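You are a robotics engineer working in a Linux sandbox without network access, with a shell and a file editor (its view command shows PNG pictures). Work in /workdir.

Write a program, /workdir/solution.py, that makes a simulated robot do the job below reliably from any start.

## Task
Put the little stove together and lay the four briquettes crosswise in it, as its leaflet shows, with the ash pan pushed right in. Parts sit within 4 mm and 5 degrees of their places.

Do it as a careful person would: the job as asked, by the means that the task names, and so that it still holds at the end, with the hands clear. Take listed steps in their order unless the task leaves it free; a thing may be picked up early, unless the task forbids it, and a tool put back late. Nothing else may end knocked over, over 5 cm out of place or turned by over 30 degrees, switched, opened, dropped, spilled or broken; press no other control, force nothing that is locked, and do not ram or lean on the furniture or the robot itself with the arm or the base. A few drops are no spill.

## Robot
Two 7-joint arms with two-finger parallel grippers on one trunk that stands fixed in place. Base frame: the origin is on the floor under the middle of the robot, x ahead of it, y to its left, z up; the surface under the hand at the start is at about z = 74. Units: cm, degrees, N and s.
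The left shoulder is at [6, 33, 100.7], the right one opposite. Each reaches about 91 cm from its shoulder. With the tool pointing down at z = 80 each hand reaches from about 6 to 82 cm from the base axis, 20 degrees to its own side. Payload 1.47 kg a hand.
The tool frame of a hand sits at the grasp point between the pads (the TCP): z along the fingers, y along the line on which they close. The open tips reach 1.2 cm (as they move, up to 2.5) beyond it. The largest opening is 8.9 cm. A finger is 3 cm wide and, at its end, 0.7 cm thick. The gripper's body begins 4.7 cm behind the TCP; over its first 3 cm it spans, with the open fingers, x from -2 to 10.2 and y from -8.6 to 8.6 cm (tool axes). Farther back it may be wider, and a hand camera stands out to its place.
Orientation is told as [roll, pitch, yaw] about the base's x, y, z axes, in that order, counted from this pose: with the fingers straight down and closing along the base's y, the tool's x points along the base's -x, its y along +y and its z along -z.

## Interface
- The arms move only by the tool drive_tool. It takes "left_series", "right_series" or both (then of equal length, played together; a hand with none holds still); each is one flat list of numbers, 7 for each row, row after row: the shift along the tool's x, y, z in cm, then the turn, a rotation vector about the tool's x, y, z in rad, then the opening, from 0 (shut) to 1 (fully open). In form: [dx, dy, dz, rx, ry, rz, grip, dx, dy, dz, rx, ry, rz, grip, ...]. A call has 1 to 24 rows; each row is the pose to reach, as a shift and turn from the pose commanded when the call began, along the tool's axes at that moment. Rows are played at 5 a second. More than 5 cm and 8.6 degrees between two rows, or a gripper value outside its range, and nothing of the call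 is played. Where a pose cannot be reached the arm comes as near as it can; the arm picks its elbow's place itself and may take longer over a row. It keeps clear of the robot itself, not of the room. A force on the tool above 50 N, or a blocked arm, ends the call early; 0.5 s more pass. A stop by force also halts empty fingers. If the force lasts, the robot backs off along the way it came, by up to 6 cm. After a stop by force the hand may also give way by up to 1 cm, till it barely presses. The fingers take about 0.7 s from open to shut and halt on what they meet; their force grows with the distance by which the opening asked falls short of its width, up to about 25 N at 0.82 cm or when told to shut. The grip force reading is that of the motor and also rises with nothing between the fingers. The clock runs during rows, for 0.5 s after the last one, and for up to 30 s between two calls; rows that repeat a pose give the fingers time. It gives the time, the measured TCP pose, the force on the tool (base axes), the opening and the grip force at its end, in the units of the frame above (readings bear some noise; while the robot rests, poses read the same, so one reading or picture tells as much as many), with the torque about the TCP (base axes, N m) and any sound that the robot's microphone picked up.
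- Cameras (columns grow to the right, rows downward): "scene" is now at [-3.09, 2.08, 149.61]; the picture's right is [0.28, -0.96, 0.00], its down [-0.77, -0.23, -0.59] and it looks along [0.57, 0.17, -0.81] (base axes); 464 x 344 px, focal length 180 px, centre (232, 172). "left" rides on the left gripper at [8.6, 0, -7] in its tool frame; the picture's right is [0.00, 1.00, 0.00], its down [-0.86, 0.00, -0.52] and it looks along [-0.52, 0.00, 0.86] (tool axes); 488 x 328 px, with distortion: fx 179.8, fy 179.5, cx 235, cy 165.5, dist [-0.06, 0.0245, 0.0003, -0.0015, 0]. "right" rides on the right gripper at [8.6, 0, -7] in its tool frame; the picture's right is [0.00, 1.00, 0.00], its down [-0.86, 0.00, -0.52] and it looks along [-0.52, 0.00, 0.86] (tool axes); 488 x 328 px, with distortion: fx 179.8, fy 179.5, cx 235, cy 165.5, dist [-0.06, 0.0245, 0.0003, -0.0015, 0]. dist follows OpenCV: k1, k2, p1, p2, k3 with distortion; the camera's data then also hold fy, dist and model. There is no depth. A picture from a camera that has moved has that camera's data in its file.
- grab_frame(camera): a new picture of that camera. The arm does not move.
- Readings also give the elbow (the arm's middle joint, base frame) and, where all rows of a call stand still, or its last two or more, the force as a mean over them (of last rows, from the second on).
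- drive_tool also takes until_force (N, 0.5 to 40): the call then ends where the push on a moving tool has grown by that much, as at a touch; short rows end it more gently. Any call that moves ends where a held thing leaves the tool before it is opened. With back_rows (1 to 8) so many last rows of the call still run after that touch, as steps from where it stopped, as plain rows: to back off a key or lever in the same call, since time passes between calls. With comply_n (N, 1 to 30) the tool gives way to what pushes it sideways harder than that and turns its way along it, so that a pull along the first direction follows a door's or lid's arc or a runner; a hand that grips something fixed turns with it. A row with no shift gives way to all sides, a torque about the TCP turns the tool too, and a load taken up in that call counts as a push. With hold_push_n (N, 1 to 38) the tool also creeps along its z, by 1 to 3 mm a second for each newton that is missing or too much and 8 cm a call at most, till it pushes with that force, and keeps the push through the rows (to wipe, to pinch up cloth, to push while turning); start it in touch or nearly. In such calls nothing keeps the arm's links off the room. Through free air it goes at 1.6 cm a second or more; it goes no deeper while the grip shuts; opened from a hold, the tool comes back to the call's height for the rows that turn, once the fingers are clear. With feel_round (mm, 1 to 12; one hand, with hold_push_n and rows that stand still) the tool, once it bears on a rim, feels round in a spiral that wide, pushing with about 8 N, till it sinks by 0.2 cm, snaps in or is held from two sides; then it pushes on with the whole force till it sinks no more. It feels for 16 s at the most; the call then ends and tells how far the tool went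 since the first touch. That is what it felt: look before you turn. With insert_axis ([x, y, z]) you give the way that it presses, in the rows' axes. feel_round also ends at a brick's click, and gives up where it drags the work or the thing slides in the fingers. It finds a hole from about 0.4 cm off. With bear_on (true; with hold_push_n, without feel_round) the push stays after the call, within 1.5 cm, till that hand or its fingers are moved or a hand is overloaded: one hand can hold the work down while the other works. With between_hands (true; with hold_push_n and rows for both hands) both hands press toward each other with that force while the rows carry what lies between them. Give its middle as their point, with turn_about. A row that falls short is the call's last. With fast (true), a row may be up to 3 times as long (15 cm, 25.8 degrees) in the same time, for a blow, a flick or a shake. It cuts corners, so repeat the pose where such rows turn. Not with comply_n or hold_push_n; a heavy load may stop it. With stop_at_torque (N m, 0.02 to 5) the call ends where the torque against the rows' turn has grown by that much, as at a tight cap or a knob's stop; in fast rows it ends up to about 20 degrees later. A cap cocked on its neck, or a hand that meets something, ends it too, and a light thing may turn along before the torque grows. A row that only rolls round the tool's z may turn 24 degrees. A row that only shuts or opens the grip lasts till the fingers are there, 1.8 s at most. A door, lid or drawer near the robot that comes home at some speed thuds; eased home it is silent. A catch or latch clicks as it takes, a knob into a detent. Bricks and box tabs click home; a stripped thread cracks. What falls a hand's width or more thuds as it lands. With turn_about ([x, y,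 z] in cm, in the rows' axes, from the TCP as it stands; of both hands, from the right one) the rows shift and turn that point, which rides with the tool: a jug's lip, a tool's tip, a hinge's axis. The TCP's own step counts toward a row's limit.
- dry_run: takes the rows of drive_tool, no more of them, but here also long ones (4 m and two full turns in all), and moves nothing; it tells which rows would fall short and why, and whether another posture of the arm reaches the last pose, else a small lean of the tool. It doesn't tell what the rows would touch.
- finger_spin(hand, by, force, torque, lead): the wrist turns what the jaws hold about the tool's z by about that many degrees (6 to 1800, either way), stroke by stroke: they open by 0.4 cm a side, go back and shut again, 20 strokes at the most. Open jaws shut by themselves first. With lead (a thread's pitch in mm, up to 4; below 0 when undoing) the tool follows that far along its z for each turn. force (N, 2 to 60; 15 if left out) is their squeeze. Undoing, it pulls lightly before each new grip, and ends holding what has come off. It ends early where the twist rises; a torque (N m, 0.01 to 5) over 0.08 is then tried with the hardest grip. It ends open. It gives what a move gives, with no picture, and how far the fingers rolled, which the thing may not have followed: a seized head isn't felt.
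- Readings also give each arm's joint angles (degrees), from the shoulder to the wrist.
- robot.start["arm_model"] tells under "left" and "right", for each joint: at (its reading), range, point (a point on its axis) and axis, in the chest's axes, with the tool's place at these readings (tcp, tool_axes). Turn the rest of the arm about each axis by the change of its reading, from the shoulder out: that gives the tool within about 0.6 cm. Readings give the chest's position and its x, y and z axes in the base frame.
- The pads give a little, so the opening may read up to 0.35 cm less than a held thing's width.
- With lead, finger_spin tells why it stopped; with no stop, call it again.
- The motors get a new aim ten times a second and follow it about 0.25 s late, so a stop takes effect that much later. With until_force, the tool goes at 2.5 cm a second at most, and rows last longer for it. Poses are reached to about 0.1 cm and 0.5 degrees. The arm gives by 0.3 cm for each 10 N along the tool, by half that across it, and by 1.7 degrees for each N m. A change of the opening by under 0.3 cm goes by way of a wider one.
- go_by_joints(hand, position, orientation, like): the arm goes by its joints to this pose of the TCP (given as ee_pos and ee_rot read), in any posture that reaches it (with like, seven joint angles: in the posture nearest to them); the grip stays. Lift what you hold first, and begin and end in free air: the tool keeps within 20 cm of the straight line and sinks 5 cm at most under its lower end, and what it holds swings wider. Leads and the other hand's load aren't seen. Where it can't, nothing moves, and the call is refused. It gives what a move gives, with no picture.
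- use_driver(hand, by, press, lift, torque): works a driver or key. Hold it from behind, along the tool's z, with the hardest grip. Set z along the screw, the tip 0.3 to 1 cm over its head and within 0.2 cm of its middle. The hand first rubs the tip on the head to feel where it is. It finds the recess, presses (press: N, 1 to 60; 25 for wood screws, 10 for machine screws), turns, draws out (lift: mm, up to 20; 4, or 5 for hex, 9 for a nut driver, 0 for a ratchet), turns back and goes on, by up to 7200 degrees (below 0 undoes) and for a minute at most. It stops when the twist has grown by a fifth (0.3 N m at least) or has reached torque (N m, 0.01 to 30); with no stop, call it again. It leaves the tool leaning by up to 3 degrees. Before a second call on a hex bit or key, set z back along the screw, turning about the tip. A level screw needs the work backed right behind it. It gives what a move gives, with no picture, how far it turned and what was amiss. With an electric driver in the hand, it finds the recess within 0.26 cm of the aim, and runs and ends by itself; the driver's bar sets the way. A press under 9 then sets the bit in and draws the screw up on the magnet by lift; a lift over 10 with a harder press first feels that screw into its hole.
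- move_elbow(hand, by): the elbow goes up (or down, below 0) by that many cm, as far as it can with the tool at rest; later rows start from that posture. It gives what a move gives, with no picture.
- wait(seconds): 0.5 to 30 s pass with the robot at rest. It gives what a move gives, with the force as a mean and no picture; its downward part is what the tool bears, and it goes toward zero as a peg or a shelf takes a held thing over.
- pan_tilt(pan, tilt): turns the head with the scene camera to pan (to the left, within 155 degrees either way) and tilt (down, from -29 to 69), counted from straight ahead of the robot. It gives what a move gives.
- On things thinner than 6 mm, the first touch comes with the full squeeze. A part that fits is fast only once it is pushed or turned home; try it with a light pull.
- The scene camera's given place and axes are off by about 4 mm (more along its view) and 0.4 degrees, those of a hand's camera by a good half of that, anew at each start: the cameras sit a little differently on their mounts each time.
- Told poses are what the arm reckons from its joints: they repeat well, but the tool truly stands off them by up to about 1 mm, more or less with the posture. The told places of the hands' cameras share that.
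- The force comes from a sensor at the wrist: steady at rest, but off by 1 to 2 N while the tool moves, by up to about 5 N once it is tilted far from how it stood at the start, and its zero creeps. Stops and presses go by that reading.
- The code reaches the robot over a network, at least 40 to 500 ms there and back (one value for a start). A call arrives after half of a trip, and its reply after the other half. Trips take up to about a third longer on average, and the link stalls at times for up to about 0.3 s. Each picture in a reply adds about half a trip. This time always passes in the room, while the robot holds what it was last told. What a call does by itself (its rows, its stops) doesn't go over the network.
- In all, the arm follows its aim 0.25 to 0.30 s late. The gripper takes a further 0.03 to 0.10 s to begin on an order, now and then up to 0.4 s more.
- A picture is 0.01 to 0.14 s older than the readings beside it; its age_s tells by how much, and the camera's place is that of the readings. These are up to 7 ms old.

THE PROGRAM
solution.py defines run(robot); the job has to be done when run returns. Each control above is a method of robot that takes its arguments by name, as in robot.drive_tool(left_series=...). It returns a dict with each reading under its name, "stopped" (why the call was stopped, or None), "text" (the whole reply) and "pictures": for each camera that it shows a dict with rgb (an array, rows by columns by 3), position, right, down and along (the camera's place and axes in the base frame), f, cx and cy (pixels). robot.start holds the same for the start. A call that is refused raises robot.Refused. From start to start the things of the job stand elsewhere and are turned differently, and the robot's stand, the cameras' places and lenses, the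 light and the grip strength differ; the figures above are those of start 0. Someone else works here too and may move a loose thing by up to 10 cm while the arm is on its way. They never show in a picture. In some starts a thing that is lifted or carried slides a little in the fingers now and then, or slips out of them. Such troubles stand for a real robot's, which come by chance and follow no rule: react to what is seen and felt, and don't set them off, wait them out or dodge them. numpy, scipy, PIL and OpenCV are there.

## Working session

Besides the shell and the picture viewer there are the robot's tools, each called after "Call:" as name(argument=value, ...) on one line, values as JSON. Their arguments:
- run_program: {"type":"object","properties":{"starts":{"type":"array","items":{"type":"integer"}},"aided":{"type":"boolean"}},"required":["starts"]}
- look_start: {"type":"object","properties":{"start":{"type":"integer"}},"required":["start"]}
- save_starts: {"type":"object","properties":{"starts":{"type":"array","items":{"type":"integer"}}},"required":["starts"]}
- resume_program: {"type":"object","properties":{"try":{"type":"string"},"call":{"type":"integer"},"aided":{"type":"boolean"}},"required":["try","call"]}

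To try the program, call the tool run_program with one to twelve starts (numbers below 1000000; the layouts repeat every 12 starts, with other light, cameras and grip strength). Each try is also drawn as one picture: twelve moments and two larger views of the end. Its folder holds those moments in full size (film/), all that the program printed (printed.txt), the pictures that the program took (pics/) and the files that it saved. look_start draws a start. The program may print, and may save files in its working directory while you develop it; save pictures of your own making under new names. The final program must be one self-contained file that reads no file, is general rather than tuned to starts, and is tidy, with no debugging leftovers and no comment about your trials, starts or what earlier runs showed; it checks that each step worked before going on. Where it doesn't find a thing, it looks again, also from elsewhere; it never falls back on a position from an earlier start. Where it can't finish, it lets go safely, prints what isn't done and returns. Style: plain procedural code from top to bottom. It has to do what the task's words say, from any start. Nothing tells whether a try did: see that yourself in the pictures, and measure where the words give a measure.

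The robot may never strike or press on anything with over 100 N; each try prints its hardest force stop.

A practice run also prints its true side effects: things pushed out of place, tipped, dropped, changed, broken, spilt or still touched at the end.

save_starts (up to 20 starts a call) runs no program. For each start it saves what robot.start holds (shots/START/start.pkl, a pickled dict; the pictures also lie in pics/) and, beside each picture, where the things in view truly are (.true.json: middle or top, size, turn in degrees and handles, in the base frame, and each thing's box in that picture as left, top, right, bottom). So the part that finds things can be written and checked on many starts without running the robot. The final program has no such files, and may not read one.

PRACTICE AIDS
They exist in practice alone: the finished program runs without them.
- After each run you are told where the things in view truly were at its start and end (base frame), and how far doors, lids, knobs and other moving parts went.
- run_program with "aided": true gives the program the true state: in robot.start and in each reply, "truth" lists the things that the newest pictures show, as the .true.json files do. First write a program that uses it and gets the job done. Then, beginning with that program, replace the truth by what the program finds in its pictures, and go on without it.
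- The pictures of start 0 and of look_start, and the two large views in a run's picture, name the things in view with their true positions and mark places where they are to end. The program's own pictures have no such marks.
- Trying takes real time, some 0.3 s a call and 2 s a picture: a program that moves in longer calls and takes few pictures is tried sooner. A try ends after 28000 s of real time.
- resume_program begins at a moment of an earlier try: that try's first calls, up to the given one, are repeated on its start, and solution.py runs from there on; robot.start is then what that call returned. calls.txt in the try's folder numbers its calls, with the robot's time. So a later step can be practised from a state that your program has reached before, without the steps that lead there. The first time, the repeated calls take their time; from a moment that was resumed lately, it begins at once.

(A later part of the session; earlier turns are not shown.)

Call:
run_program(starts=[55,56,57,58,59,60,61,62,63,64,65,66])

```text
start 55: the program ran to its end; ended at 733 s after 350 calls; force stops 0; side effects: none; picture: runs/031_start55/film.png
truly, at the start (base frame, cm): stove frame middle [49.3, -1.3, 81.5], turned -178.0 degrees; ash pan middle [54.7, 17.0, 75.8], turned -90.0 degrees; grate middle [52.1, 35.9, 74.8], turned 144.0 degrees; test briquette middle [73.6, -9.2, 75.7], turned 84.0 degrees; test briquette middle [72.0, -20.1, 75.7], turned -180.0 degrees; test briquette middle [72.0, -25.9, 75.7], turned 0.0 degrees; test briquette middle [72.0, -31.7, 75.7], turned -180.0 degrees; narrow clay tile middle [66.9, 29.5, 79.0], turned -90.0 degrees; narrow clay tile middle [70.3, 29.5, 79.0], turned -90.0 degrees; wide clay tile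 middle [73.7, 29.5, 79.0], turned -90.0 degrees; wide clay tile middle [77.1, 29.5, 79.0], turned -90.0 degrees; pot rest middle [46.1, -30.7, 75.0], turned 114.0 degrees; pot rest middle [59.6, -23.0, 75.0], turned -180.0 degrees; ejector disc middle [50.5, -41.5, 74.8], turned -90.0 degrees; press pipe middle [58.5, -40.5, 77.7], turned -90.0 degrees; press pipe middle [66.5, -40.0, 77.7], turned -90.0 degrees
truly, at the end (base frame, cm): stove frame middle [49.3, -1.3, 81.5], turned -178.0 degrees; ash pan middle [49.2, 0.7, 76.3], turned -178.0 degrees; grate middle [49.5, -3.1, 79.2], turned -178.0 degrees; test briquette middle [49.5, -5.7, 80.7], turned -178.0 degrees; test briquette middle [49.3, -0.3, 80.7], turned -177.0 degrees; test briquette middle [52.2, -3.0, 84.2], turned 93.0 degrees; test briquette middle [46.7, -3.2, 84.2], turned -88.0 degrees; narrow clay tile middle [41.8, -3.4, 83.2], turned -88.0 degrees; narrow clay tile middle [57.0, -2.8, 83.2], turned -88.0 degrees; wide clay tile middle [49.6, -9.8, 83.2], turned 2.0 degrees; wide clay tile middle [49.2, 3.7, 83.2], turned 2.0 degrees; pot rest middle [55.1, -2.8, 88.6], turned 2.0 degrees; pot rest middle [43.7, -3.3, 88.6], turned -177.0 degrees; wrapped briquette middle [42.0, 63.7, 75.9], turned 4.0 degrees; wrapped briquette middle [42.0, 71.1, 75.9], turned 2.0 degrees; ejector disc middle [50.0, -49.5, 74.8], turned -90.0 degrees
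The stove is together.

start 56: the program ran to its end; ended at 781 s after 379 calls; force stops 0; side effects: none; picture: runs/031_start56/film.png
truly, at the start (base frame, cm): stove frame middle [50.8, -11.9, 81.5], turned -15.0 degrees; ash pan middle [54.7, 7.0, 75.8], turned -90.0 degrees; grate middle [53.8, 28.0, 74.8], turned 145.0 degrees; test briquette middle [72.0, -24.3, 75.7], turned 0.0 degrees; test briquette middle [72.0, -30.1, 75.7], turned -180.0 degrees; test briquette middle [72.0, -35.9, 75.7], turned 0.0 degrees; test briquette middle [72.0, -41.7, 75.7], turned -180.0 degrees; narrow clay tile middle [66.9, 19.5, 79.0], turned -90.0 degrees; narrow clay tile middle [70.3, 19.5, 79.0], turned -90.0 degrees; wide clay tile middle [73.7, 19.5, 79.0], turned -90.0 degrees; wide clay tile middle [77.1, 19.5, 79.0], turned -90.0 degrees; pot rest middle [71.4, -9.2, 75.0], turned -176.0 degrees; pot rest middle [59.6, -33.0, 75.0], turned -180.0 degrees; press pipe middle [58.5, -50.5, 77.7], turned -90.0 degrees; ejector disc middle [50.5, -51.5, 74.8], turned -90.0 degrees
truly, at the end (base frame, cm): stove frame middle [48.6, -8.5, 81.5], turned -16.0 degrees; ash pan middle [48.1, -10.4, 76.3], turned -16.0 degrees; grate middle [49.1, -6.9, 79.2], turned 164.0 degrees; test briquette middle [49.9, -4.3, 80.7], turned -16.0 degrees; test briquette middle [51.7, -7.6, 84.2], turned -106.0 degrees; test briquette middle [48.4, -9.5, 80.7], turned -16.0 degrees; test briquette middle [46.6, -6.0, 84.2], turned -106.0 degrees; narrow clay tile middle [56.4, -8.9, 83.2], turned -106.0 degrees; narrow clay tile middle [41.8, -4.7, 83.2], turned -106.0 degrees; wide clay tile middle [51.0, -0.2, 83.2], turned -16.0 degrees;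 wide clay tile middle [47.3, -13.4, 83.2], turned -16.0 degrees; pot rest middle [43.6, -5.2, 88.6], turned 164.0 degrees; pot rest middle [54.6, -8.3, 88.6], turned -16.0 degrees; wrapped briquette middle [42.0, 53.7, 75.9], turned 4.0 degrees; wrapped briquette middle [42.0, 61.1, 75.9], turned 2.0 degrees; ejector disc middle [50.0, -59.5, 74.8], turned -90.0 degrees
The stove is together.

start 57: the program ran to its end; ended at 1194 s after 548 calls; force stops 0; side effects: none; picture: runs/031_start57/film.png
truly, at the start (base frame, cm): stove frame middle [66.4, 8.2, 81.5], turned -89.0 degrees; ash pan middle [55.8, 30.7, 75.8], turned -90.0 degrees; grate middle [55.6, 49.5, 74.8], turned -53.0 degrees; test briquette middle [72.0, -4.3, 75.7], turned 0.0 degrees; test briquette middle [58.8, -5.0, 75.7], turned 168.0 degrees; test briquette middle [74.3, -15.0, 75.7], turned 7.0 degrees; test briquette middle [67.0, -21.7, 75.7], turned -176.0 degrees; narrow clay tile middle [68.4, 39.8, 79.0], turned -91.0 degrees; narrow clay tile middle [71.8, 39.8, 79.0], turned -91.0 degrees; wide clay tile middle [75.2, 39.7, 79.0], turned -91.0 degrees; wide clay tile middle [78.6, 39.7, 79.0], turned -91.0 degrees; pot rest middle [41.0, 2.7, 75.0], turned -28.0 degrees; pot rest middle [51.2, -14.8, 75.0], turned -98.0 degrees; wrapped briquette middle [42.0, 73.7, 75.9], turned 4.0 degrees; wrapped briquette middle [42.0, 81.1, 75.9], turned 2.0 degrees; ejector disc middle [50.5, -31.5, 74.8], turned -90.0 degrees
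truly, at the end (base frame, cm): stove frame middle [49.1, 14.4, 81.5], turned -53.0 degrees; ash pan middle [47.6, 13.2, 76.3], turned -53.0 degrees; grate middle [50.6, 15.4, 79.2], turned -53.0 degrees; test briquette middle [48.4, 13.8, 80.7], turned -53.0 degrees; test briquette middle [52.7, 17.1, 80.7], turned 127.0 degrees; test briquette middle [48.9, 17.6, 84.2], turned 37.0 degrees; test briquette middle [52.2, 13.3, 84.2], turned -143.0 degrees; narrow clay tile middle [55.1, 9.4, 83.2], turned 37.0 degrees; narrow clay tile middle [46.0, 21.6, 83.2], turned 37.0 degrees; wide clay tile middle [56.0, 19.5, 83.2], turned 127.0 degrees; wide clay tile middle [45.1, 11.4, 83.2], turned 127.0 degrees; pot rest middle [53.9, 10.9, 88.6], turned -53.0 degrees; pot rest middle [47.1, 20.1, 88.6], turned 127.0 degrees; guide plate middle [51.3, -59.0, 75.7], turned -90.0 degrees; plate rest middle [51.3, -59.0, 74.6], turned -90.0 degrees; wrapped briquette middle [42.0, 73.7, 75.9], turned 4.0 degrees
Looking again, as the pan is not where it was.
Looking again, as the grate slipped out of the fingers.
The stove is together.

start 58: the program ran to its end; ended at 678 s after 374 calls; force stops 0; side effects: none; picture: runs/031_start58/film.png
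truly, at the start (base frame, cm): stove frame middle [66.1, 9.2, 81.5], turned -98.0 degrees; ash pan middle [54.2, 28.5, 75.8], turned -83.0 degrees; grate middle [55.4, 46.2, 74.8], turned 140.0 degrees; test briquette middle [75.8, -4.4, 75.7], turned 3.0 degrees; test briquette middle [73.5, -10.1, 75.7], turned 177.0 degrees; test briquette middle [74.0, -17.0, 75.7], turned -17.0 degrees; test briquette middle [74.9, -24.8, 75.7], turned 178.0 degrees; narrow clay tile middle [67.3, 39.3, 79.0], turned -90.0 degrees; narrow clay tile middle [70.7, 39.3, 79.0], turned -90.0 degrees; wide clay tile middle [74.1, 39.3, 79.0], turned -90.0 degrees; wide clay tile middle [77.5, 39.3, 79.0], turned -90.0 degrees; pot rest middle [55.2, -13.2, 75.0], turned 57.0 degrees; pot rest middle [38.9, -12.3, 75.0], turned -12.0 degrees; wrapped briquette middle [42.0, 73.7, 75.9], turned 4.0 degrees; press pipe middle [58.5, -30.5, 77.7], turned -90.0 degrees; ejector disc middle [50.5, -31.5, 74.8], turned -90.0 degrees
truly, at the end (base frame, cm): stove frame middle [54.0, 9.9, 81.5], turned -49.0 degrees; ash pan middle [52.7, 8.6, 76.3], turned -49.0 degrees; grate middle [55.5, 11.1, 79.2], turned 131.0 degrees; test briquette middle [57.1, 9.0, 84.2], turned 41.0 degrees; test briquette middle [53.4, 9.4, 80.7], turned 131.0 degrees; test briquette middle [57.3, 12.9, 80.7], turned 131.0 degrees; test briquette middle [53.5, 13.1, 84.2], turned -139.0 degrees; narrow clay tile middle [60.3, 5.3, 83.2], turned 41.0 degrees; narrow clay tile middle [50.4, 16.9, 83.2], turned 41.0 degrees; wide clay tile middle [60.6, 15.5, 83.2], turned -49.0 degrees; wide clay tile middle [50.1, 6.7, 83.2], turned -49.0 degrees; pot rest middle [51.7, 15.4, 88.6], turned 130.0 degrees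; pot rest middle [59.1, 6.8, 88.6], turned -50.0 degrees; guide plate middle [51.3, -59.0, 75.7], turned -90.0 degrees; plate rest middle [51.3, -59.0, 74.6], turned -90.0 degrees; wrapped briquette middle [42.0, 73.7, 75.9], turned 4.0 degrees
The stove is together.

start 59: the program ran to its end; ended at 966 s after 469 calls; force stops 0; side effects: none; picture: runs/031_start59/film.png
truly, at the start (base frame, cm): stove frame middle [67.4, 18.4, 81.5], turned -170.0 degrees; ash pan middle [47.1, 22.9, 75.8], turned 164.0 degrees; grate middle [52.9, 40.4, 74.8], turned -4.0 degrees; test briquette middle [72.5, -1.9, 75.7], turned 8.0 degrees; test briquette middle [71.2, -10.0, 75.7], turned 171.0 degrees; test briquette middle [72.3, -16.1, 75.7], turned 1.0 degrees; test briquette middle [69.7, -23.2, 75.7], turned 169.0 degrees; narrow clay tile middle [66.2, 38.4, 79.0], turned -89.0 degrees; narrow clay tile middle [69.6, 38.5, 79.0], turned -89.0 degrees; wide clay tile middle [73.0, 38.5, 79.0], turned -89.0 degrees; wide clay tile middle [76.4, 38.6, 79.0], turned -89.0 degrees; pot rest middle [41.0, 1.6, 75.0], turned 148.0 degrees; pot rest middle [56.1, -15.9, 75.0], turned 2.0 degrees; wrapped briquette middle [42.0, 73.7, 75.9], turned 4.0 degrees; wrapped briquette middle [42.0, 81.1, 75.9], turned 2.0 degrees; firelighter box middle [58.0, 73.5, 75.5], turned -2.0 degrees
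truly, at the end (base frame, cm): stove frame middle [57.4, 6.2, 81.5], turned -64.0 degrees; ash pan middle [55.7, 5.3, 76.3], turned -64.0 degrees; grate middle [59.1, 6.9, 79.2], turned -64.0 degrees; test briquette middle [57.9, 9.4, 84.2], turned 27.0 degrees; test briquette middle [61.4, 8.1, 80.7], turned -63.0 degrees; test briquette middle [60.3, 4.6, 84.2], turned 26.0 degrees; test briquette middle [56.6, 5.7, 80.7], turned -63.0 degrees; narrow clay tile middle [62.5, 0.1, 83.2], turned 26.0 degrees; narrow clay tile middle [55.6, 13.8, 83.2], turned 26.0 degrees; wide clay tile middle [65.2, 10.0, 83.2], turned -64.0 degrees; wide clay tile middle [53.0, 3.8, 83.2], turned -64.0 degrees; pot rest middle [56.5, 12.0, 88.6], turned 116.0 degrees; pot rest middle [61.6, 1.8, 88.6], turned -64.0 degrees; guide plate middle [51.3, -59.0, 75.7], turned -90.0 degrees; plate rest middle [51.3, -59.0, 74.6], turned -90.0 degrees; wrapped briquette middle [42.0, 73.7, 75.9], turned 4.0 degrees
The stove is together.

start 60: the program ran to its end; ended at 791 s after 382 calls; force stops 0; side effects: none; picture: runs/031_start60/film.png
truly, at the start (base frame, cm): stove frame middle [67.8, -1.0, 81.5], turned -95.0 degrees; ash pan middle [43.0, 5.4, 75.8], turned -88.0 degrees; grate middle [53.6, 32.6, 74.8], turned 162.0 degrees; test briquette middle [74.2, -14.2, 75.7], turned 6.0 degrees; test briquette middle [72.5, -20.2, 75.7], turned -176.0 degrees; test briquette middle [72.0, -25.9, 75.7], turned 0.0 degrees; test briquette middle [74.7, -32.4, 75.7], turned -170.0 degrees; narrow clay tile middle [66.9, 29.5, 79.0], turned -90.0 degrees; narrow clay tile middle [70.3, 29.5, 79.0], turned -90.0 degrees; wide clay tile middle [73.7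, 29.5, 79.0], turned -90.0 degrees; wide clay tile middle [77.1, 29.5, 79.0], turned -90.0 degrees; pot rest middle [41.2, -17.4, 75.0], turned -117.0 degrees; pot rest middle [61.8, -23.7, 75.0], turned -176.0 degrees; address label middle [59.5, 75.5, 81.5], turned -90.0 degrees; wrapped briquette middle [42.0, 63.7, 75.9], turned 4.0 degrees; wrapped briquette middle [42.0, 71.1, 75.9], turned 2.0 degrees
truly, at the end (base frame, cm): stove frame middle [56.8, 4.7, 81.5], turned -71.0 degrees; ash pan middle [55.0, 4.0, 76.3], turned -71.0 degrees; grate middle [58.5, 5.2, 79.2], turned 108.0 degrees; test briquette middle [59.3, 2.7, 84.2], turned 19.0 degrees; test briquette middle [56.0, 4.5, 80.7], turned 108.0 degrees; test briquette middle [61.0, 6.2, 80.7], turned 109.0 degrees; test briquette middle [57.4, 7.8, 84.2], turned -161.0 degrees; narrow clay tile middle [60.9, -1.9, 83.2], turned 19.0 degrees; narrow clay tile middle [56.0, 12.5, 83.2], turned 19.0 degrees; wide clay tile middle [64.9, 7.5, 83.2], turned -71.0 degrees; wide clay tile middle [51.9, 3.1, 83.2], turned -71.0 degrees; pot rest middle [56.6, 10.7, 88.6], turned 109.0 degrees; pot rest middle [60.3, -0.1, 88.6], turned -71.0 degrees; wrapped briquette middle [42.0, 63.7, 75.9], turned 4.0 degrees; wrapped briquette middle [42.0, 71.1, 75.9], turned 2.0 degrees; ejector disc middle [50.0, -49.5, 74.8], turned -90.0 degrees
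Looking again, as the briquette does not sit right.
The stove is together.

start 61: the program ran to its end; ended at 753 s after 378 calls; force stops 0; side effects: none; picture: runs/031_start61/film.png
truly, at the start (base frame, cm): stove frame middle [63.5, 8.5, 81.5], turned -87.0 degrees; ash pan middle [41.7, 25.3, 75.8], turned -79.0 degrees; grate middle [46.4, 46.9, 74.8], turned -16.0 degrees; test briquette middle [72.8, -4.5, 75.7], turned -3.0 degrees; test briquette middle [71.6, -10.3, 75.7], turned -179.0 degrees; test briquette middle [72.1, -16.2, 75.7], turned -5.0 degrees; test briquette middle [74.6, -22.7, 75.7], turned -171.0 degrees; narrow clay tile middle [65.5, 36.0, 79.0], turned -76.0 degrees; narrow clay tile middle [68.8, 36.8, 79.0], turned -76.0 degrees; wide clay tile middle [72.2, 37.6, 79.0], turned -76.0 degrees; wide clay tile middle [75.5, 38.4, 79.0], turned -76.0 degrees; pot rest middle [47.1, -11.4, 75.0], turned 22.0 degrees; pot rest middle [60.1, -14.1, 75.0], turned -167.0 degrees; ejector disc middle [50.5, -31.5, 74.8], turned -90.0 degrees; press pipe middle [58.5, -30.5, 77.7], turned -90.0 degrees; ejector disc middle [50.0, -39.5, 74.8], turned -90.0 degrees
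truly, at the end (base frame, cm): stove frame middle [51.6, 11.7, 81.5], turned -58.0 degrees; ash pan middle [50.0, 10.5, 76.3], turned -58.0 degrees; grate middle [53.2, 12.5, 79.2], turned -58.0 degrees; test briquette middle [55.4, 13.9, 80.7], turned -57.0 degrees; test briquette middle [54.6, 10.4, 84.2], turned -148.0 degrees; test briquette middle [50.9, 11.0, 80.7], turned -58.0 degrees; test briquette middle [51.6, 14.9, 84.2], turned -148.0 degrees; narrow clay tile middle [57.1, 6.1, 83.2], turned 32.0 degrees; narrow clay tile middle [49.1, 19.1, 83.2], turned 32.0 degrees; wide clay tile middle [58.9, 16.1, 83.2], turned -57.0 degrees; wide clay tile middle [47.3, 9.0, 83.2], turned -57.0 degrees; pot rest middle [50.1, 17.5, 88.6], turned 122.0 degrees; pot rest middle [56.2, 7.8, 88.6], turned -58.0 degrees; guide plate middle [51.3, -59.0, 75.7], turned -90.0 degrees; plate rest middle [51.3, -59.0, 74.6], turned -90.0 degrees; wrapped briquette middle [42.0, 73.7, 75.9], turned 4.0 degrees
The stove is together.

start 62: the program ran to its end; ended at 691 s after 373 calls; force stops 0; side effects: none; picture: runs/031_start62/film.png
truly, at the start (base frame, cm): stove frame middle [65.8, 10.5, 81.5], turned -91.0 degrees; ash pan middle [42.8, 14.8, 75.8], turned -89.0 degrees; grate middle [32.1, 32.0, 74.8], turned -167.0 degrees; test briquette middle [71.9, -3.6, 75.7], turned -2.0 degrees; test briquette middle [73.3, -9.4, 75.7], turned 179.0 degrees; test briquette middle [73.0, -15.3, 75.7], turned 3.0 degrees; test briquette middle [70.8, -24.4, 75.7], turned -178.0 degrees; narrow clay tile middle [60.3, 37.3, 79.0], turned -108.0 degrees; narrow clay tile middle [63.5, 36.3, 79.0], turned -108.0 degrees; wide clay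 tile middle [66.8, 35.3, 79.0], turned -108.0 degrees; wide clay tile middle [70.0, 34.3, 79.0], turned -108.0 degrees; pot rest middle [33.8, -1.0, 75.0], turned 52.0 degrees; pot rest middle [58.1, -9.3, 75.0], turned 150.0 degrees; press pipe middle [58.5, -30.5, 77.7], turned -90.0 degrees; ejector disc middle [50.5, -31.5, 74.8], turned -90.0 degrees; press pipe middle [66.5, -30.0, 77.7], turned -90.0 degrees
truly, at the end (base frame, cm): stove frame middle [52.8, 11.3, 81.5], turned -47.0 degrees; ash pan middle [51.4, 10.0, 76.3], turned -47.0 degrees; grate middle [54.2, 12.4, 79.2], turned 133.0 degrees; test briquette middle [56.2, 14.2, 80.7], turned -46.0 degrees; test briquette middle [52.3, 14.4, 84.2], turned -137.0 degrees; test briquette middle [56.0, 10.6, 84.2], turned 43.0 degrees; test briquette middle [52.3, 10.6, 80.7], turned -47.0 degrees; narrow clay tile middle [59.3, 6.9, 83.2], turned -137.0 degrees; narrow clay tile middle [48.9, 18.0, 83.2], turned -137.0 degrees; wide clay tile middle [59.1, 17.1, 83.2], turned 133.0 degrees; wide clay tile middle [49.1, 7.9, 83.2], turned 133.0 degrees; pot rest middle [58.0, 8.3, 88.6], turned -47.0 degrees; pot rest middle [50.3, 16.6, 88.6], turned 133.0 degrees; guide plate middle [51.3, -59.0, 75.7], turned -90.0 degrees; plate rest middle [51.3, -59.0, 74.6], turned -90.0 degrees; wrapped briquette middle [42.0, 73.7, 75.9], turned 4.0 degrees
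The stove is together.

start 63: the program ran to its end; ended at 731 s after 381 calls; force stops 0; side effects: none; picture: runs/031_start63/film.png
truly, at the start (base frame, cm): stove frame middle [66.2, 2.8, 81.5], turned -89.0 degrees; ash pan middle [39.3, 14.8, 75.8], turned -48.0 degrees; grate middle [50.9, 39.8, 74.8], turned 165.0 degrees; test briquette middle [72.0, -9.3, 75.7], turned 0.0 degrees; test briquette middle [72.9, -14.9, 75.7], turned 175.0 degrees; test briquette middle [75.6, -20.7, 75.7], turned 2.0 degrees; test briquette middle [71.4, -27.6, 75.7], turned -170.0 degrees; narrow clay tile middle [64.7, 25.3, 79.0], turned -67.0 degrees; narrow clay tile middle [67.8, 26.7, 79.0], turned -67.0 degrees; wide clay tile middle [70.9, 28.0, 79.0], turned -67.0 degrees; wide clay tile middle [74.1, 29.4, 79.0], turned -67.0 degrees; pot rest middle [42.6, -8.4, 75.0], turned 93.0 degrees; pot rest middle [58.2, -16.8, 75.0], turned -161.0 degrees; wrapped briquette middle [42.0, 68.7, 75.9], turned 4.0 degrees; address label middle [59.5, 80.5, 81.5], turned -90.0 degrees; wrapped briquette middle [42.0, 76.1, 75.9], turned 2.0 degrees
truly, at the end (base frame, cm): stove frame middle [50.4, 10.2, 81.5], turned -66.0 degrees; ash pan middle [48.6, 9.4, 76.3], turned -66.0 degrees; grate middle [52.0, 10.9, 79.2], turned 114.0 degrees; test briquette middle [49.6, 9.9, 80.7], turned 115.0 degrees; test briquette middle [53.1, 8.5, 84.2], turned -155.0 degrees; test briquette middle [51.0, 13.5, 84.2], turned 25.0 degrees; test briquette middle [54.5, 12.2, 80.7], turned 114.0 degrees; narrow clay tile middle [55.1, 4.0, 83.2], turned 25.0 degrees; narrow clay tile middle [48.9, 17.9, 83.2], turned 24.0 degrees; wide clay tile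 middle [58.2, 13.8, 83.2], turned -66.0 degrees; wide clay tile middle [45.8, 8.1, 83.2], turned -66.0 degrees; pot rest middle [49.7, 16.2, 88.6], turned 114.0 degrees; pot rest middle [54.4, 5.8, 88.6], turned -65.0 degrees; wrapped briquette middle [42.0, 68.7, 75.9], turned 4.0 degrees; guide plate middle [51.3, -64.0, 75.7], turned -90.0 degrees; ejector disc middle [50.0, -44.5, 74.8], turned -90.0 degrees
The stove is together.

start 64: the program ran to its end; ended at 753 s after 410 calls; force stops 0; side effects: none; picture: runs/031_start64/film.png
truly, at the start (base frame, cm): stove frame middle [66.5, -1.3, 81.5], turned -96.0 degrees; ash pan middle [43.6, 17.7, 75.8], turned 141.0 degrees; grate middle [53.1, 39.4, 74.8], turned 7.0 degrees; test briquette middle [72.0, -14.3, 75.7], turned 0.0 degrees; test briquette middle [72.2, -20.3, 75.7], turned 176.0 degrees; test briquette middle [74.1, -26.0, 75.7], turned 3.0 degrees; test briquette middle [70.9, -33.6, 75.7], turned -173.0 degrees; narrow clay tile middle [66.2, 30.2, 79.0], turned -91.0 degrees; narrow clay tile middle [69.6, 30.1, 79.0], turned -91.0 degrees; wide clay tile middle [73.0, 30.0, 79.0], turned -91.0 degrees; wide clay tile middle [76.4, 29.9, 79.0], turned -91.0 degrees; pot rest middle [37.0, -15.4, 75.0], turned 104.0 degrees; pot rest middle [53.6, -22.2, 75.0], turned 172.0 degrees; address label middle [59.5, 75.5, 81.5], turned -90.0 degrees; wrapped briquette middle [42.0, 63.7, 75.9], turned 4.0 degrees; wrapped briquette middle [42.0, 71.1, 75.9], turned 2.0 degrees
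truly, at the end (base frame, cm): stove frame middle [58.1, 3.2, 81.5], turned -75.0 degrees; ash pan middle [56.2, 2.7, 76.3], turned -75.0 degrees; grate middle [59.8, 3.6, 79.2], turned -75.0 degrees; test briquette middle [57.3, 2.9, 80.7], turned 105.0 degrees; test briquette middle [60.3, 1.0, 84.2], turned -165.0 degrees; test briquette middle [59.2, 6.2, 84.2], turned 15.0 degrees; test briquette middle [62.5, 4.2, 80.7], turned -75.0 degrees; narrow clay tile middle [61.7, -3.7, 83.2], turned 15.0 degrees; narrow clay tile middle [57.8, 11.0, 83.2], turned 15.0 degrees; wide clay tile middle [66.4, 5.4, 83.2], turned -75.0 degrees; wide clay tile middle [53.2, 1.9, 83.2], turned -75.0 degrees; pot rest middle [58.4, 9.1, 88.6], turned 105.0 degrees; pot rest middle [61.3, -1.9, 88.6], turned -75.0 degrees; wrapped briquette middle [42.0, 63.7, 75.9], turned 4.0 degrees; wrapped briquette middle [42.0, 71.1, 75.9], turned 2.0 degrees; ejector disc middle [50.0, -49.5, 74.8], turned -90.0 degrees
The stove is together.

start 65: the program ran to its end; ended at 1717 s after 795 calls; force stops 0; side effects: none; picture: runs/031_start65/film.png
truly, at the start (base frame, cm): stove frame middle [67.5, -1.2, 81.5], turned -93.0 degrees; ash pan middle [45.8, 14.1, 75.8], turned -99.0 degrees; grate middle [43.6, 34.2, 74.8], turned -155.0 degrees; test briquette middle [73.6, -14.8, 75.7], turned 3.0 degrees; test briquette middle [70.2, -20.2, 75.7], turned -178.0 degrees; test briquette middle [72.0, -25.9, 75.7], turned 0.0 degrees; test briquette middle [59.7, -29.6, 75.7], turned -169.0 degrees; narrow clay tile middle [66.9, 29.5, 79.0], turned -90.0 degrees; narrow clay tile middle [70.3, 29.5, 79.0], turned -90.0 degrees; wide clay tile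 middle [73.7, 29.5, 79.0], turned -90.0 degrees; wide clay tile middle [77.1, 29.5, 79.0], turned -90.0 degrees; pot rest middle [43.4, -2.8, 75.0], turned -66.0 degrees; pot rest middle [48.8, -25.8, 75.0], turned -8.0 degrees; slotted block middle [72.0, 29.5, 75.3], turned -90.0 degrees
truly, at the end (base frame, cm): stove frame middle [48.9, 13.8, 81.5], turned -69.0 degrees; ash pan middle [47.2, 12.9, 76.3], turned -69.0 degrees; grate middle [50.6, 14.4, 79.2], turned 111.0 degrees; test briquette middle [49.6, 16.9, 84.2], turned 21.0 degrees; test briquette middle [51.5, 11.9, 84.2], turned -159.0 degrees; test briquette middle [48.1, 13.4, 80.7], turned -69.0 degrees; test briquette middle [53.1, 15.4, 80.7], turned -69.0 degrees; narrow clay tile middle [53.3, 7.4, 83.2], turned 21.0 degrees; narrow clay tile middle [47.8, 21.5, 83.2], turned 21.0 degrees; wide clay tile middle [57.0, 16.9, 83.2], turned -69.0 degrees; wide clay tile middle [44.2, 11.9, 83.2], turned -68.0 degrees; pot rest middle [48.5, 19.7, 88.6], turned 111.0 degrees; pot rest middle [52.7, 9.1, 88.6], turned -69.0 degrees; wrapped briquette middle [42.0, 63.7, 75.9], turned 4.0 degrees; wrapped briquette middle [42.0, 71.1, 75.9], turned 2.0 degrees; ejector disc middle [50.0, -49.5, 74.8], turned -90.0 degrees
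Looking again, as the frame is not in sight.
Looking again, as the frame is not in sight.
Looking again, as the frame is not in sight.
Looking again, as the frame is not in sight.
Looking again, as the frame is not in sight.
Looking again, as the frame is not in sight.
Looking again, as the frame is not in sight.
Looking again, as the frame is not in sight.
Looking again, as the frame is not in sight.
Looking again, as the frame is not in sight.
Looking again, as the frame is not in sight.
Looking again, as the frame is not in sight.
Looking again, as the frame is not in sight.
Not in place: narrow tile, pot rest, pot rest

start 66: the program ran to its end; ended at 885 s after 428 calls; force stops 0; side effects: none; picture: runs/031_start66/film.png
truly, at the start (base frame, cm): stove frame middle [65.2, 9.0, 81.5], turned -90.0 degrees; ash pan middle [54.7, 27.0, 75.8], turned -90.0 degrees; grate middle [49.3, 45.7, 74.8], turned 134.0 degrees; test briquette middle [64.8, -3.9, 75.7], turned -11.0 degrees; test briquette middle [73.1, -13.3, 75.7], turned -109.0 degrees; test briquette middle [60.1, -18.7, 75.7], turned -81.0 degrees; test briquette middle [72.0, -21.7, 75.7], turned -180.0 degrees; narrow clay tile middle [66.9, 39.5, 79.0], turned -90.0 degrees; narrow clay tile middle [70.3, 39.5, 79.0], turned -90.0 degrees; wide clay tile middle [73.7, 39.5, 79.0], turned -90.0 degrees; wide clay tile middle [77.1, 39.5, 79.0], turned -90.0 degrees; pot rest middle [48.8, -15.2, 75.0], turned 28.0 degrees; pot rest middle [39.2, 7.0, 75.0], turned -19.0 degrees; ejector disc middle [50.5, -31.5, 74.8], turned -90.0 degrees; press pipe middle [58.5, -30.5, 77.7], turned -90.0 degrees; wrapped briquette middle [42.0, 73.7, 75.9], turned 4.0 degrees
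truly, at the end (base frame, cm): stove frame middle [52.4, 11.3, 81.5], turned -49.0 degrees; ash pan middle [51.0, 10.0, 76.3], turned -49.0 degrees; grate middle [53.8, 12.5, 79.2], turned 130.0 degrees; test briquette middle [55.8, 14.1, 80.7], turned -50.0 degrees; test briquette middle [51.8, 10.8, 80.7], turned -49.0 degrees; test briquette middle [55.6, 10.5, 84.2], turned -139.0 degrees; test briquette middle [51.9, 14.6, 84.2], turned -140.0 degrees; narrow clay tile middle [58.7, 6.7, 83.2], turned 41.0 degrees; narrow clay tile middle [48.8, 18.4, 83.2], turned 40.0 degrees; wide clay tile middle [59.0, 16.9, 83.2], turned 131.0 degrees; wide clay tile middle [48.6, 8.1, 83.2], turned 130.0 degrees; pot rest middle [57.5, 8.2, 88.6], turned -50.0 degrees; pot rest middle [50.1, 16.8, 88.6], turned 130.0 degrees; guide plate middle [51.3, -59.0, 75.7], turned -90.0 degrees; plate rest middle [51.3, -59.0, 74.6], turned -90.0 degrees; wrapped briquette middle [42.0, 73.7, 75.9], turned 4.0 degrees
The stove is together.
```

```bash
cd /workdir && cat > e031.txt <<'EOF'
55|49.3 -1.3 -178|49.2 0.7 76.3 -178,49.5 -3.1 79.2 -178,49.5 -5.7 80.7 -178,49.3 -0.3 80.7 -177,52.2 -3.0 84.2 93,46.7 -3.2 84.2 -88,41.8 -3.4 83.2 -88,57.0 -2.8 83.2 -88,49.6 -9.8 83.2 2,49.2 3.7 83.2 2,55.1 -2.8 88.6 2,43.7 -3.3 88.6 -177
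56|48.6 -8.5 -16|48.1 -10.4 76.3 -16,49.1 -6.9 79.2 164,49.9 -4.3 80.7 -16,51.7 -7.6 84.2 -106,48.4 -9.5 80.7 -16,46.6 -6.0 84.2 -106,56.4 -8.9 83.2 -106,41.8 -4.7 83.2 -106,51.0 -0.2 83.2 -16,47.3 -13.4 83.2 -16,43.6 -5.2 88.6 164,54.6 -8.3 88.6 -16
57|49.1 14.4 -53|47.6 13.2 76.3 -53,50.6 15.4 79.2 -53,48.4 13.8 80.7 -53,52.7 17.1 80.7 127,48.9 17.6 84.2 37,52.2 13.3 84.2 -143,55.1 9.4 83.2 37,46.0 21.6 83.2 37,56.0 19.5 83.2 127,45.1 11.4 83.2 127,53.9 10.9 88.6 -53,47.1 20.1 88.6 127
58|54.0 9.9 -49|52.7 8.6 76.3 -49,55.5 11.1 79.2 131,57.1 9.0 84.2 41,53.4 9.4 80.7 131,57.3 12.9 80.7 131,53.5 13.1 84.2 -139,60.3 5.3 83.2 41,50.4 16.9 83.2 41,60.6 15.5 83.2 -49,50.1 6.7 83.2 -49,51.7 15.4 88.6 130,59.1 6.8 88.6 -50
59|57.4 6.2 -64|55.7 5.3 76.3 -64,59.1 6.9 79.2 -64,57.9 9.4 84.2 27,61.4 8.1 80.7 -63,60.3 4.6 84.2 26,56.6 5.7 80.7 -63,62.5 0.1 83.2 26,55.6 13.8 83.2 26,65.2 10.0 83.2 -64,53.0 3.8 83.2 -64,56.5 12.0 88.6 116,61.6 1.8 88.6 -64
60|56.8 4.7 -71|55.0 4.0 76.3 -71,58.5 5.2 79.2 108,59.3 2.7 84.2 19,56.0 4.5 80.7 108,61.0 6.2 80.7 109,57.4 7.8 84.2 -161,60.9 -1.9 83.2 19,56.0 12.5 83.2 19,64.9 7.5 83.2 -71,51.9 3.1 83.2 -71,56.6 10.7 88.6 109,60.3 -0.1 88.6 -71
61|51.6 11.7 -58|50.0 10.5 76.3 -58,53.2 12.5 79.2 -58,55.4 13.9 80.7 -57,54.6 10.4 84.2 -148,50.9 11.0 80.7 -58,51.6 14.9 84.2 -148,57.1 6.1 83.2 32,49.1 19.1 83.2 32,58.9 16.1 83.2 -57,47.3 9.0 83.2 -57,50.1 17.5 88.6 122,56.2 7.8 88.6 -58
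62|52.8 11.3 -47|51.4 10.0 76.3 -47,54.2 12.4 79.2 133,56.2 14.2 80.7 -46,52.3 14.4 84.2 -137,56.0 10.6 84.2 43,52.3 10.6 80.7 -47,59.3 6.9 83.2 -137,48.9 18.0 83.2 -137,59.1 17.1 83.2 133,49.1 7.9 83.2 133,58.0 8.3 88.6 -47,50.3 16.6 88.6 133
63|50.4 10.2 -66|48.6 9.4 76.3 -66,52.0 10.9 79.2 114,49.6 9.9 80.7 115,53.1 8.5 84.2 -155,51.0 13.5 84.2 25,54.5 12.2 80.7 114,55.1 4.0 83.2 25,48.9 17.9 83.2 24,58.2 13.8 83.2 -66,45.8 8.1 83.2 -66,49.7 16.2 88.6 114,54.4 5.8 88.6 -65
64|58.1 3.2 -75|56.2 2.7 76.3 -75,59.8 3.6 79.2 -75,57.3 2.9 80.7 105,60.3 1.0 84.2 -165,59.2 6.2 84.2 15,62.5 4.2 80.7 -75,61.7 -3.7 83.2 15,57.8 11.0 83.2 15,66.4 5.4 83.2 -75,53.2 1.9 83.2 -75,58.4 9.1 88.6 105,61.3 -1.9 88.6 -75
65|48.9 13.8 -69|47.2 12.9 76.3 -69,50.6 14.4 79.2 111,49.6 16.9 84.2 21,51.5 11.9 84.2 -159,48.1 13.4 80.7 -69,53.1 15.4 80.7 -69,53.3 7.4 83.2 21,47.8 21.5 83.2 21,57.0 16.9 83.2 -69,44.2 11.9 83.2 -68,48.5 19.7 88.6 111,52.7 9.1 88.6 -69
66|52.4 11.3 -49|51.0 10.0 76.3 -49,53.8 12.5 79.2 130,55.8 14.1 80.7 -50,51.8 10.8 80.7 -49,55.6 10.5 84.2 -139,51.9 14.6 84.2 -140,58.7 6.7 83.2 41,48.8 18.4 83.2 40,59.0 16.9 83.2 131,48.6 8.1 83.2 130,57.5 8.2 88.6 -50,50.1 16.8 88.6 130
EOF
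python endchk.py < e031.txt; ls runs/031_start65 runs/031_start65/pics | head -30; ls runs/031_start65/pics | wc -l
```

```text
55 places 12 worst b 0.16 cm, b 0.7 deg | p0.06 g0.14 b0.03 b0.08 b0.16 b0.04 n0.06 n0.06 w0.08 w0.12 r0.02 r0.05
56 places 12 worst b 0.13 cm, grate 0.1 deg | p0.04 g0.09 b0.11 b0.07 b0.12 b0.13 n0.01 n0.06 w0.08 w0.09 r0.05 r0.09
57 places 12 worst n 0.10 cm, pan 0.5 deg | p0.08 g0.10 b0.07 b0.08 b0.01 b0.10 n0.10 n0.04 w0.01 w0.08 r0.06 r0.06
58 places 12 worst pan 0.19 cm, pan 0.5 deg | p0.19 g0.18 b0.03 b0.15 b0.14 b0.09 n0.06 n0.07 w0.09 w0.10 r0.09 r0.13
59 places 12 worst w 0.21 cm, b 0.7 deg | p0.06 g0.15 b0.12 b0.07 b0.15 b0.09 n0.16 n0.01 w0.12 w0.21 r0.12 r0.11
60 places 12 worst b 0.18 cm, grate 1.0 deg | p0.08 g0.08 b0.04 b0.13 b0.06 b0.18 n0.05 n0.04 w0.01 w0.12 r0.02 r0.04
61 places 12 worst b 0.23 cm, b 1.4 deg | p0.19 g0.16 b0.12 b0.12 b0.23 b0.09 n0.03 n0.01 w0.09 w0.05 r0.01 r0.12
62 places 12 worst b 0.19 cm, b 1.2 deg | p0.04 g0.15 b0.19 b0.07 b0.12 b0.19 n0.04 n0.08 w0.03 w0.05 r0.03 r0.13
63 places 12 worst b 0.18 cm, b 0.6 deg | p0.02 g0.02 b0.10 b0.02 b0.18 b0.18 n0.04 n0.07 w0.06 w0.02 r0.10 r0.10
64 places 12 worst b 0.19 cm, b 0.1 deg | p0.02 g0.05 b0.12 b0.19 b0.11 b0.18 n0.05 n0.03 w0.02 w0.00 r0.11 r0.04
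65 places 12 worst pan 0.22 cm, w 0.6 deg | p0.22 g0.08 b0.06 b0.04 b0.09 b0.08 n0.06 n0.06 w0.12 w0.05 r0.09 r0.08
66 places 12 worst n 0.17 cm, pan 0.5 deg | p0.09 g0.09 b0.08 b0.15 b0.16 b0.15 n0.06 n0.17 w0.09 w0.11 r0.13 r0.09
runs/031_start65:
calls.txt
film
film.png
pics
printed.txt
solution.py

runs/031_start65/pics:
000_left.json
000_left.png
000_right.json
000_right.png
000_scene.json
000_scene.png
005_left.json
005_left.png
008_left.json
008_left.png
010_left.json
010_left.png
016_right.json
016_right.png
018_right.json
018_right.png
021_right.json
021_right.png
024_right.json
024_right.png
026_right.json
580
```

View /workdir/runs/031_start65/film.png

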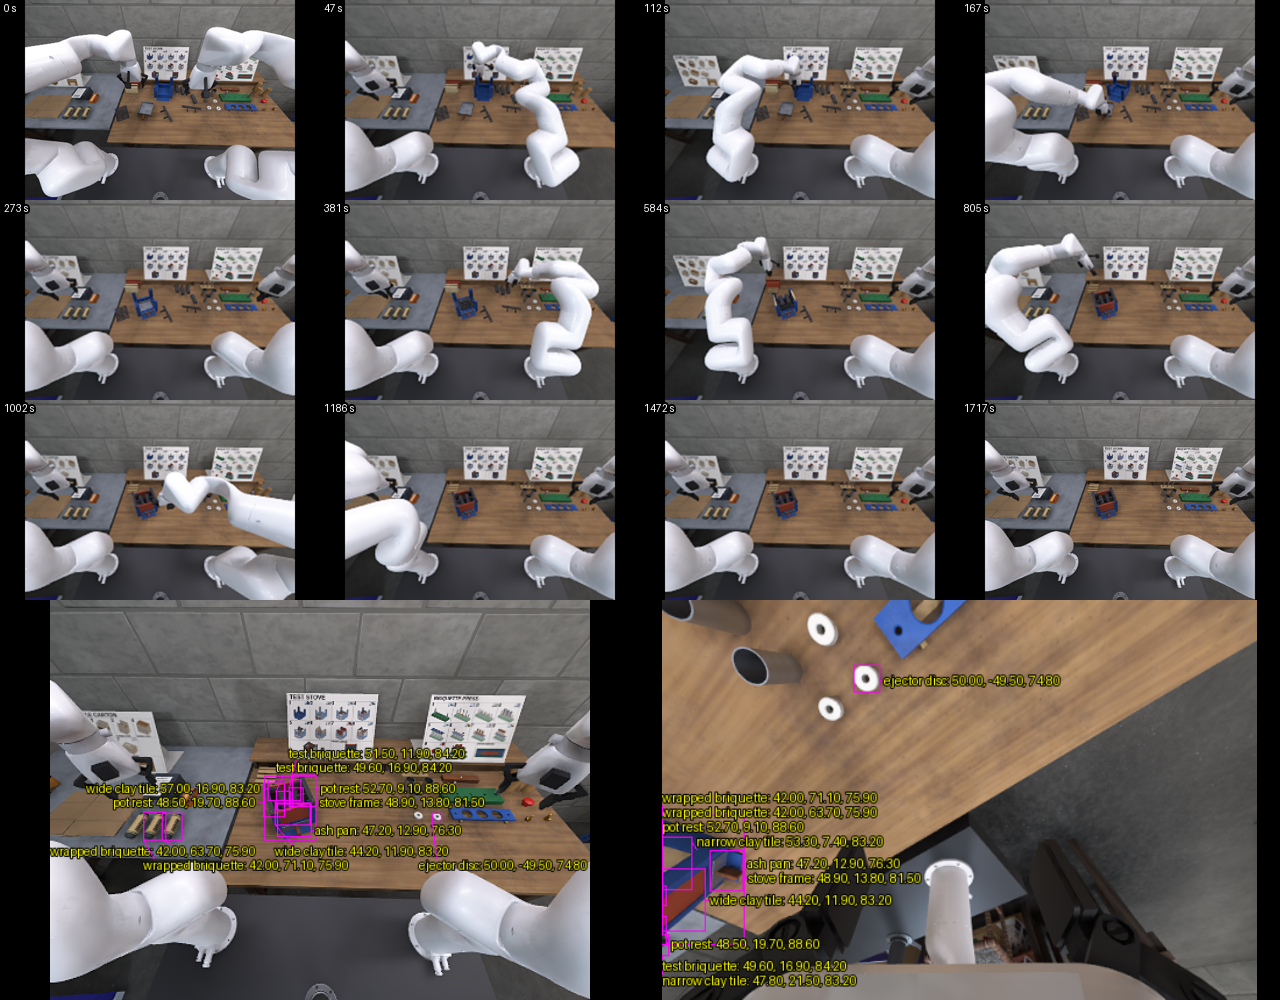

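```bash
cd /workdir && sed -n 1,6p runs/031_start65/calls.txt | cut -c1-200; grep -n "" runs/031_start65/calls.txt | sed -n 365,440p | cut -c1-110; cat runs/031_start65/pics/005_left.json; cat dev.py | head -70
```

```text
1 3.8 s go_by_joints
2 7.2 s go_by_joints
3 11.2 s drive_tool
4 11.3 s grab_frame
5 14.7 s drive_tool
6 14.7 s grab_frame
365:365 675.2 s drive_tool
366:366 676.9 s drive_tool
367:367 678.0 s drive_tool
368:368 679.2 s drive_tool
369:369 680.5 s drive_tool
370:370 680.6 s grab_frame
371:371 685.0 s drive_tool
372:372 686.0 s go_by_joints
373:373 690.6 s drive_tool
374:374 690.6 s grab_frame
375:375 697.6 s drive_tool
376:376 697.6 s grab_frame
377:377 700.2 s drive_tool
378:378 701.8 s drive_tool
379:379 701.9 s grab_frame
380:380 703.6 s drive_tool
381:381 705.3 s drive_tool
382:382 708.5 s drive_tool
383:383 711.5 s drive_tool
384:384 711.7 s grab_frame
385:385 713.6 s drive_tool
386:386 713.6 s grab_frame
387:387 715.6 s drive_tool
388:388 717.1 s drive_tool
389:389 718.3 s drive_tool
390:390 719.5 s drive_tool
391:391 720.7 s drive_tool
392:392 720.7 s grab_frame
393:393 725.2 s drive_tool
394:394 729.0 s drive_tool
395:395 729.0 s grab_frame
396:396 731.6 s drive_tool
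397:397 731.7 s grab_frame
398:398 734.5 s drive_tool
399:399 734.5 s grab_frame
400:400 737.4 s drive_tool
401:401 737.4 s grab_frame
402:402 740.3 s drive_tool
403:403 740.4 s grab_frame
404:404 743.9 s drive_tool
405:405 745.4 s go_by_joints
406:406 749.4 s drive_tool
407:407 749.4 s grab_frame
408:408 752.8 s drive_tool
409:409 752.8 s grab_frame
410:410 754.8 s drive_tool
411:411 754.9 s grab_frame
412:412 757.9 s drive_tool
413:413 759.2 s go_by_joints
414:414 763.4 s drive_tool
415:415 763.4 s grab_frame
416:416 766.6 s drive_tool
417:417 766.7 s grab_frame
418:418 769.5 s drive_tool
419:419 769.5 s grab_frame
420:420 779.1 s drive_tool
421:421 779.1 s grab_frame
422:422 783.0 s drive_tool
423:423 783.0 s grab_frame
424:424 788.6 s drive_tool
425:425 788.6 s grab_frame
426:426 792.5 s drive_tool
427:427 793.4 s go_by_joints
428:428 796.3 s drive_tool
429:429 796.4 s grab_frame
430:430 799.7 s drive_tool
431:431 799.8 s grab_frame
432:432 804.7 s drive_tool
433:433 804.7 s grab_frame
434:434 818.1 s drive_tool
435:435 819.9 s go_by_joints
436:436 823.8 s drive_tool
437:437 823.9 s grab_frame
438:438 827.9 s drive_tool
439:439 828.0 s grab_frame
440:440 830.8 s drive_tool
{"position": [41.97, 24.96, 109.97], "right": [-0.9539, -0.3002, -0.0005], "down": [-0.2944, 0.9352, 0.1964], "along": [-0.0585, 0.1874, -0.9805], "f": 179.8, "cx": 235.0, "cy": 165.5, "fy": 179.5, "dist": [-0.06, 0.0245, 0.0003, -0.0015, 0], "model": "radial", "age_s": 0.049}import json,pickle,glob,os,time
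for f in sorted(glob.glob('/workdir/src/[a-z]_*.py')): exec(compile(open(f).read(),f,'exec'))
def from_truth(t):
    n=t['name'];x,y,z=t['centre'];a=t['yaw'];z0=t['foot_top_z'][0]
    if n=='stove frame': return 'frame',flat(x,y,z0,a)@pose((0,1.75,0))
    if n=='ash pan': return 'pan',flat(x,y,z0,a+90)@pose((-4.1,0,0))
    if n=='pot rest': return 'pot rest',flat(x,y,z0,a+90)@pose((0,-2.03,0))
    k={'grate':'grate','test briquette':'briquette','narrow clay tile':'narrow tile','wide clay tile':'wide tile'}.get(n)
    if k: return k,flat(x,y,z0,a)
def truth(s):
    T={}
    for c in ['scene','left','right']:
        for t in json.load(open(f'/workdir/shots/{s%12}/pics/000_{c}.true.json'))['things']: T[(t['name'],tuple(t['centre']))]=t
    return [r for r in map(from_truth,T.values()) if r]
def raw_survey(s): return pickle.load(open(f'/workdir/runs/008_start{s or 12}/survey.pkl','rb'))
def reset(): parts.clear();state.update(mount={h:np.eye(4) for h in HANDS},wood={},rack=[],lost=[])
def survey_views(s):
    reset();V=[view_of(h,c,r[h+'_opening']) for h,c,r in raw_survey(s)]
    for h in HANDS: learn_wood(h,[v for v in V if v['hand']==h])
    return V
def sym_err(k,A,B):
    out=[]
    for f in ((0,) if k in('frame','pan','pot rest') else (0,180)):
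        D=inv(B)@A@pose(turn=(0,0,f));out.append((abs(yaw_of(D)),D[:3,3],yaw_of(D)))
    o=min(out,key=lambda a:a[0]);return np.r_[o[1],o[2]]
def draw(view,things,others=(),s=2,crop=None):
    im=cv2.resize((255*(view['image'].clip(0,255)/255)**.7).astype(np.uint8)[...,::-1],None,fx=s,fy=s,interpolation=cv2.INTER_CUBIC)
    im[cv2.resize(cv2.morphologyEx(view['clear'],cv2.MORPH_GRADIENT,np.ones((2,2))),None,fx=s,fy=s)>0.7]=(255,0,255)
    for k,T in things:
        P,D,S=visible_edges(k,T,view,[o for o in others if o[1] is not T])
        if len(P)==0: continue
        for p,o in zip(pixels(view,placed(inv(camera(view))@T,P)),S.all(1)): cv2.circle(im,tuple(np.round((p+.5)*s-.5).astype(int).tolist()),1 if s>2 else 0,(0,255,255) if o else (0,255,0),-1)
    return cv2.rotate(im,cv2.ROTATE_180)
def load_world(s):
    st,pp=pickle.load(open(f'/workdir/pics/world{s}.pkl','rb'));state.update(st);parts[:]=pp
def world_map(extra=()):
    im=np.dstack([255-state['clutter']*12-40*(state['clutter']>0)]*3).clip(0,255).astype(np.uint8)
    for p in parts: im[footprint(p['kind'],p['pose'])==0]=(255,100,0) if p['kind']=='frame' else (0,160,0)
    for k,T,c in extra:
        f=footprint(k,T);im[(f>0)&(f<0.5)]=c
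    return im[::-1,::-1]
```

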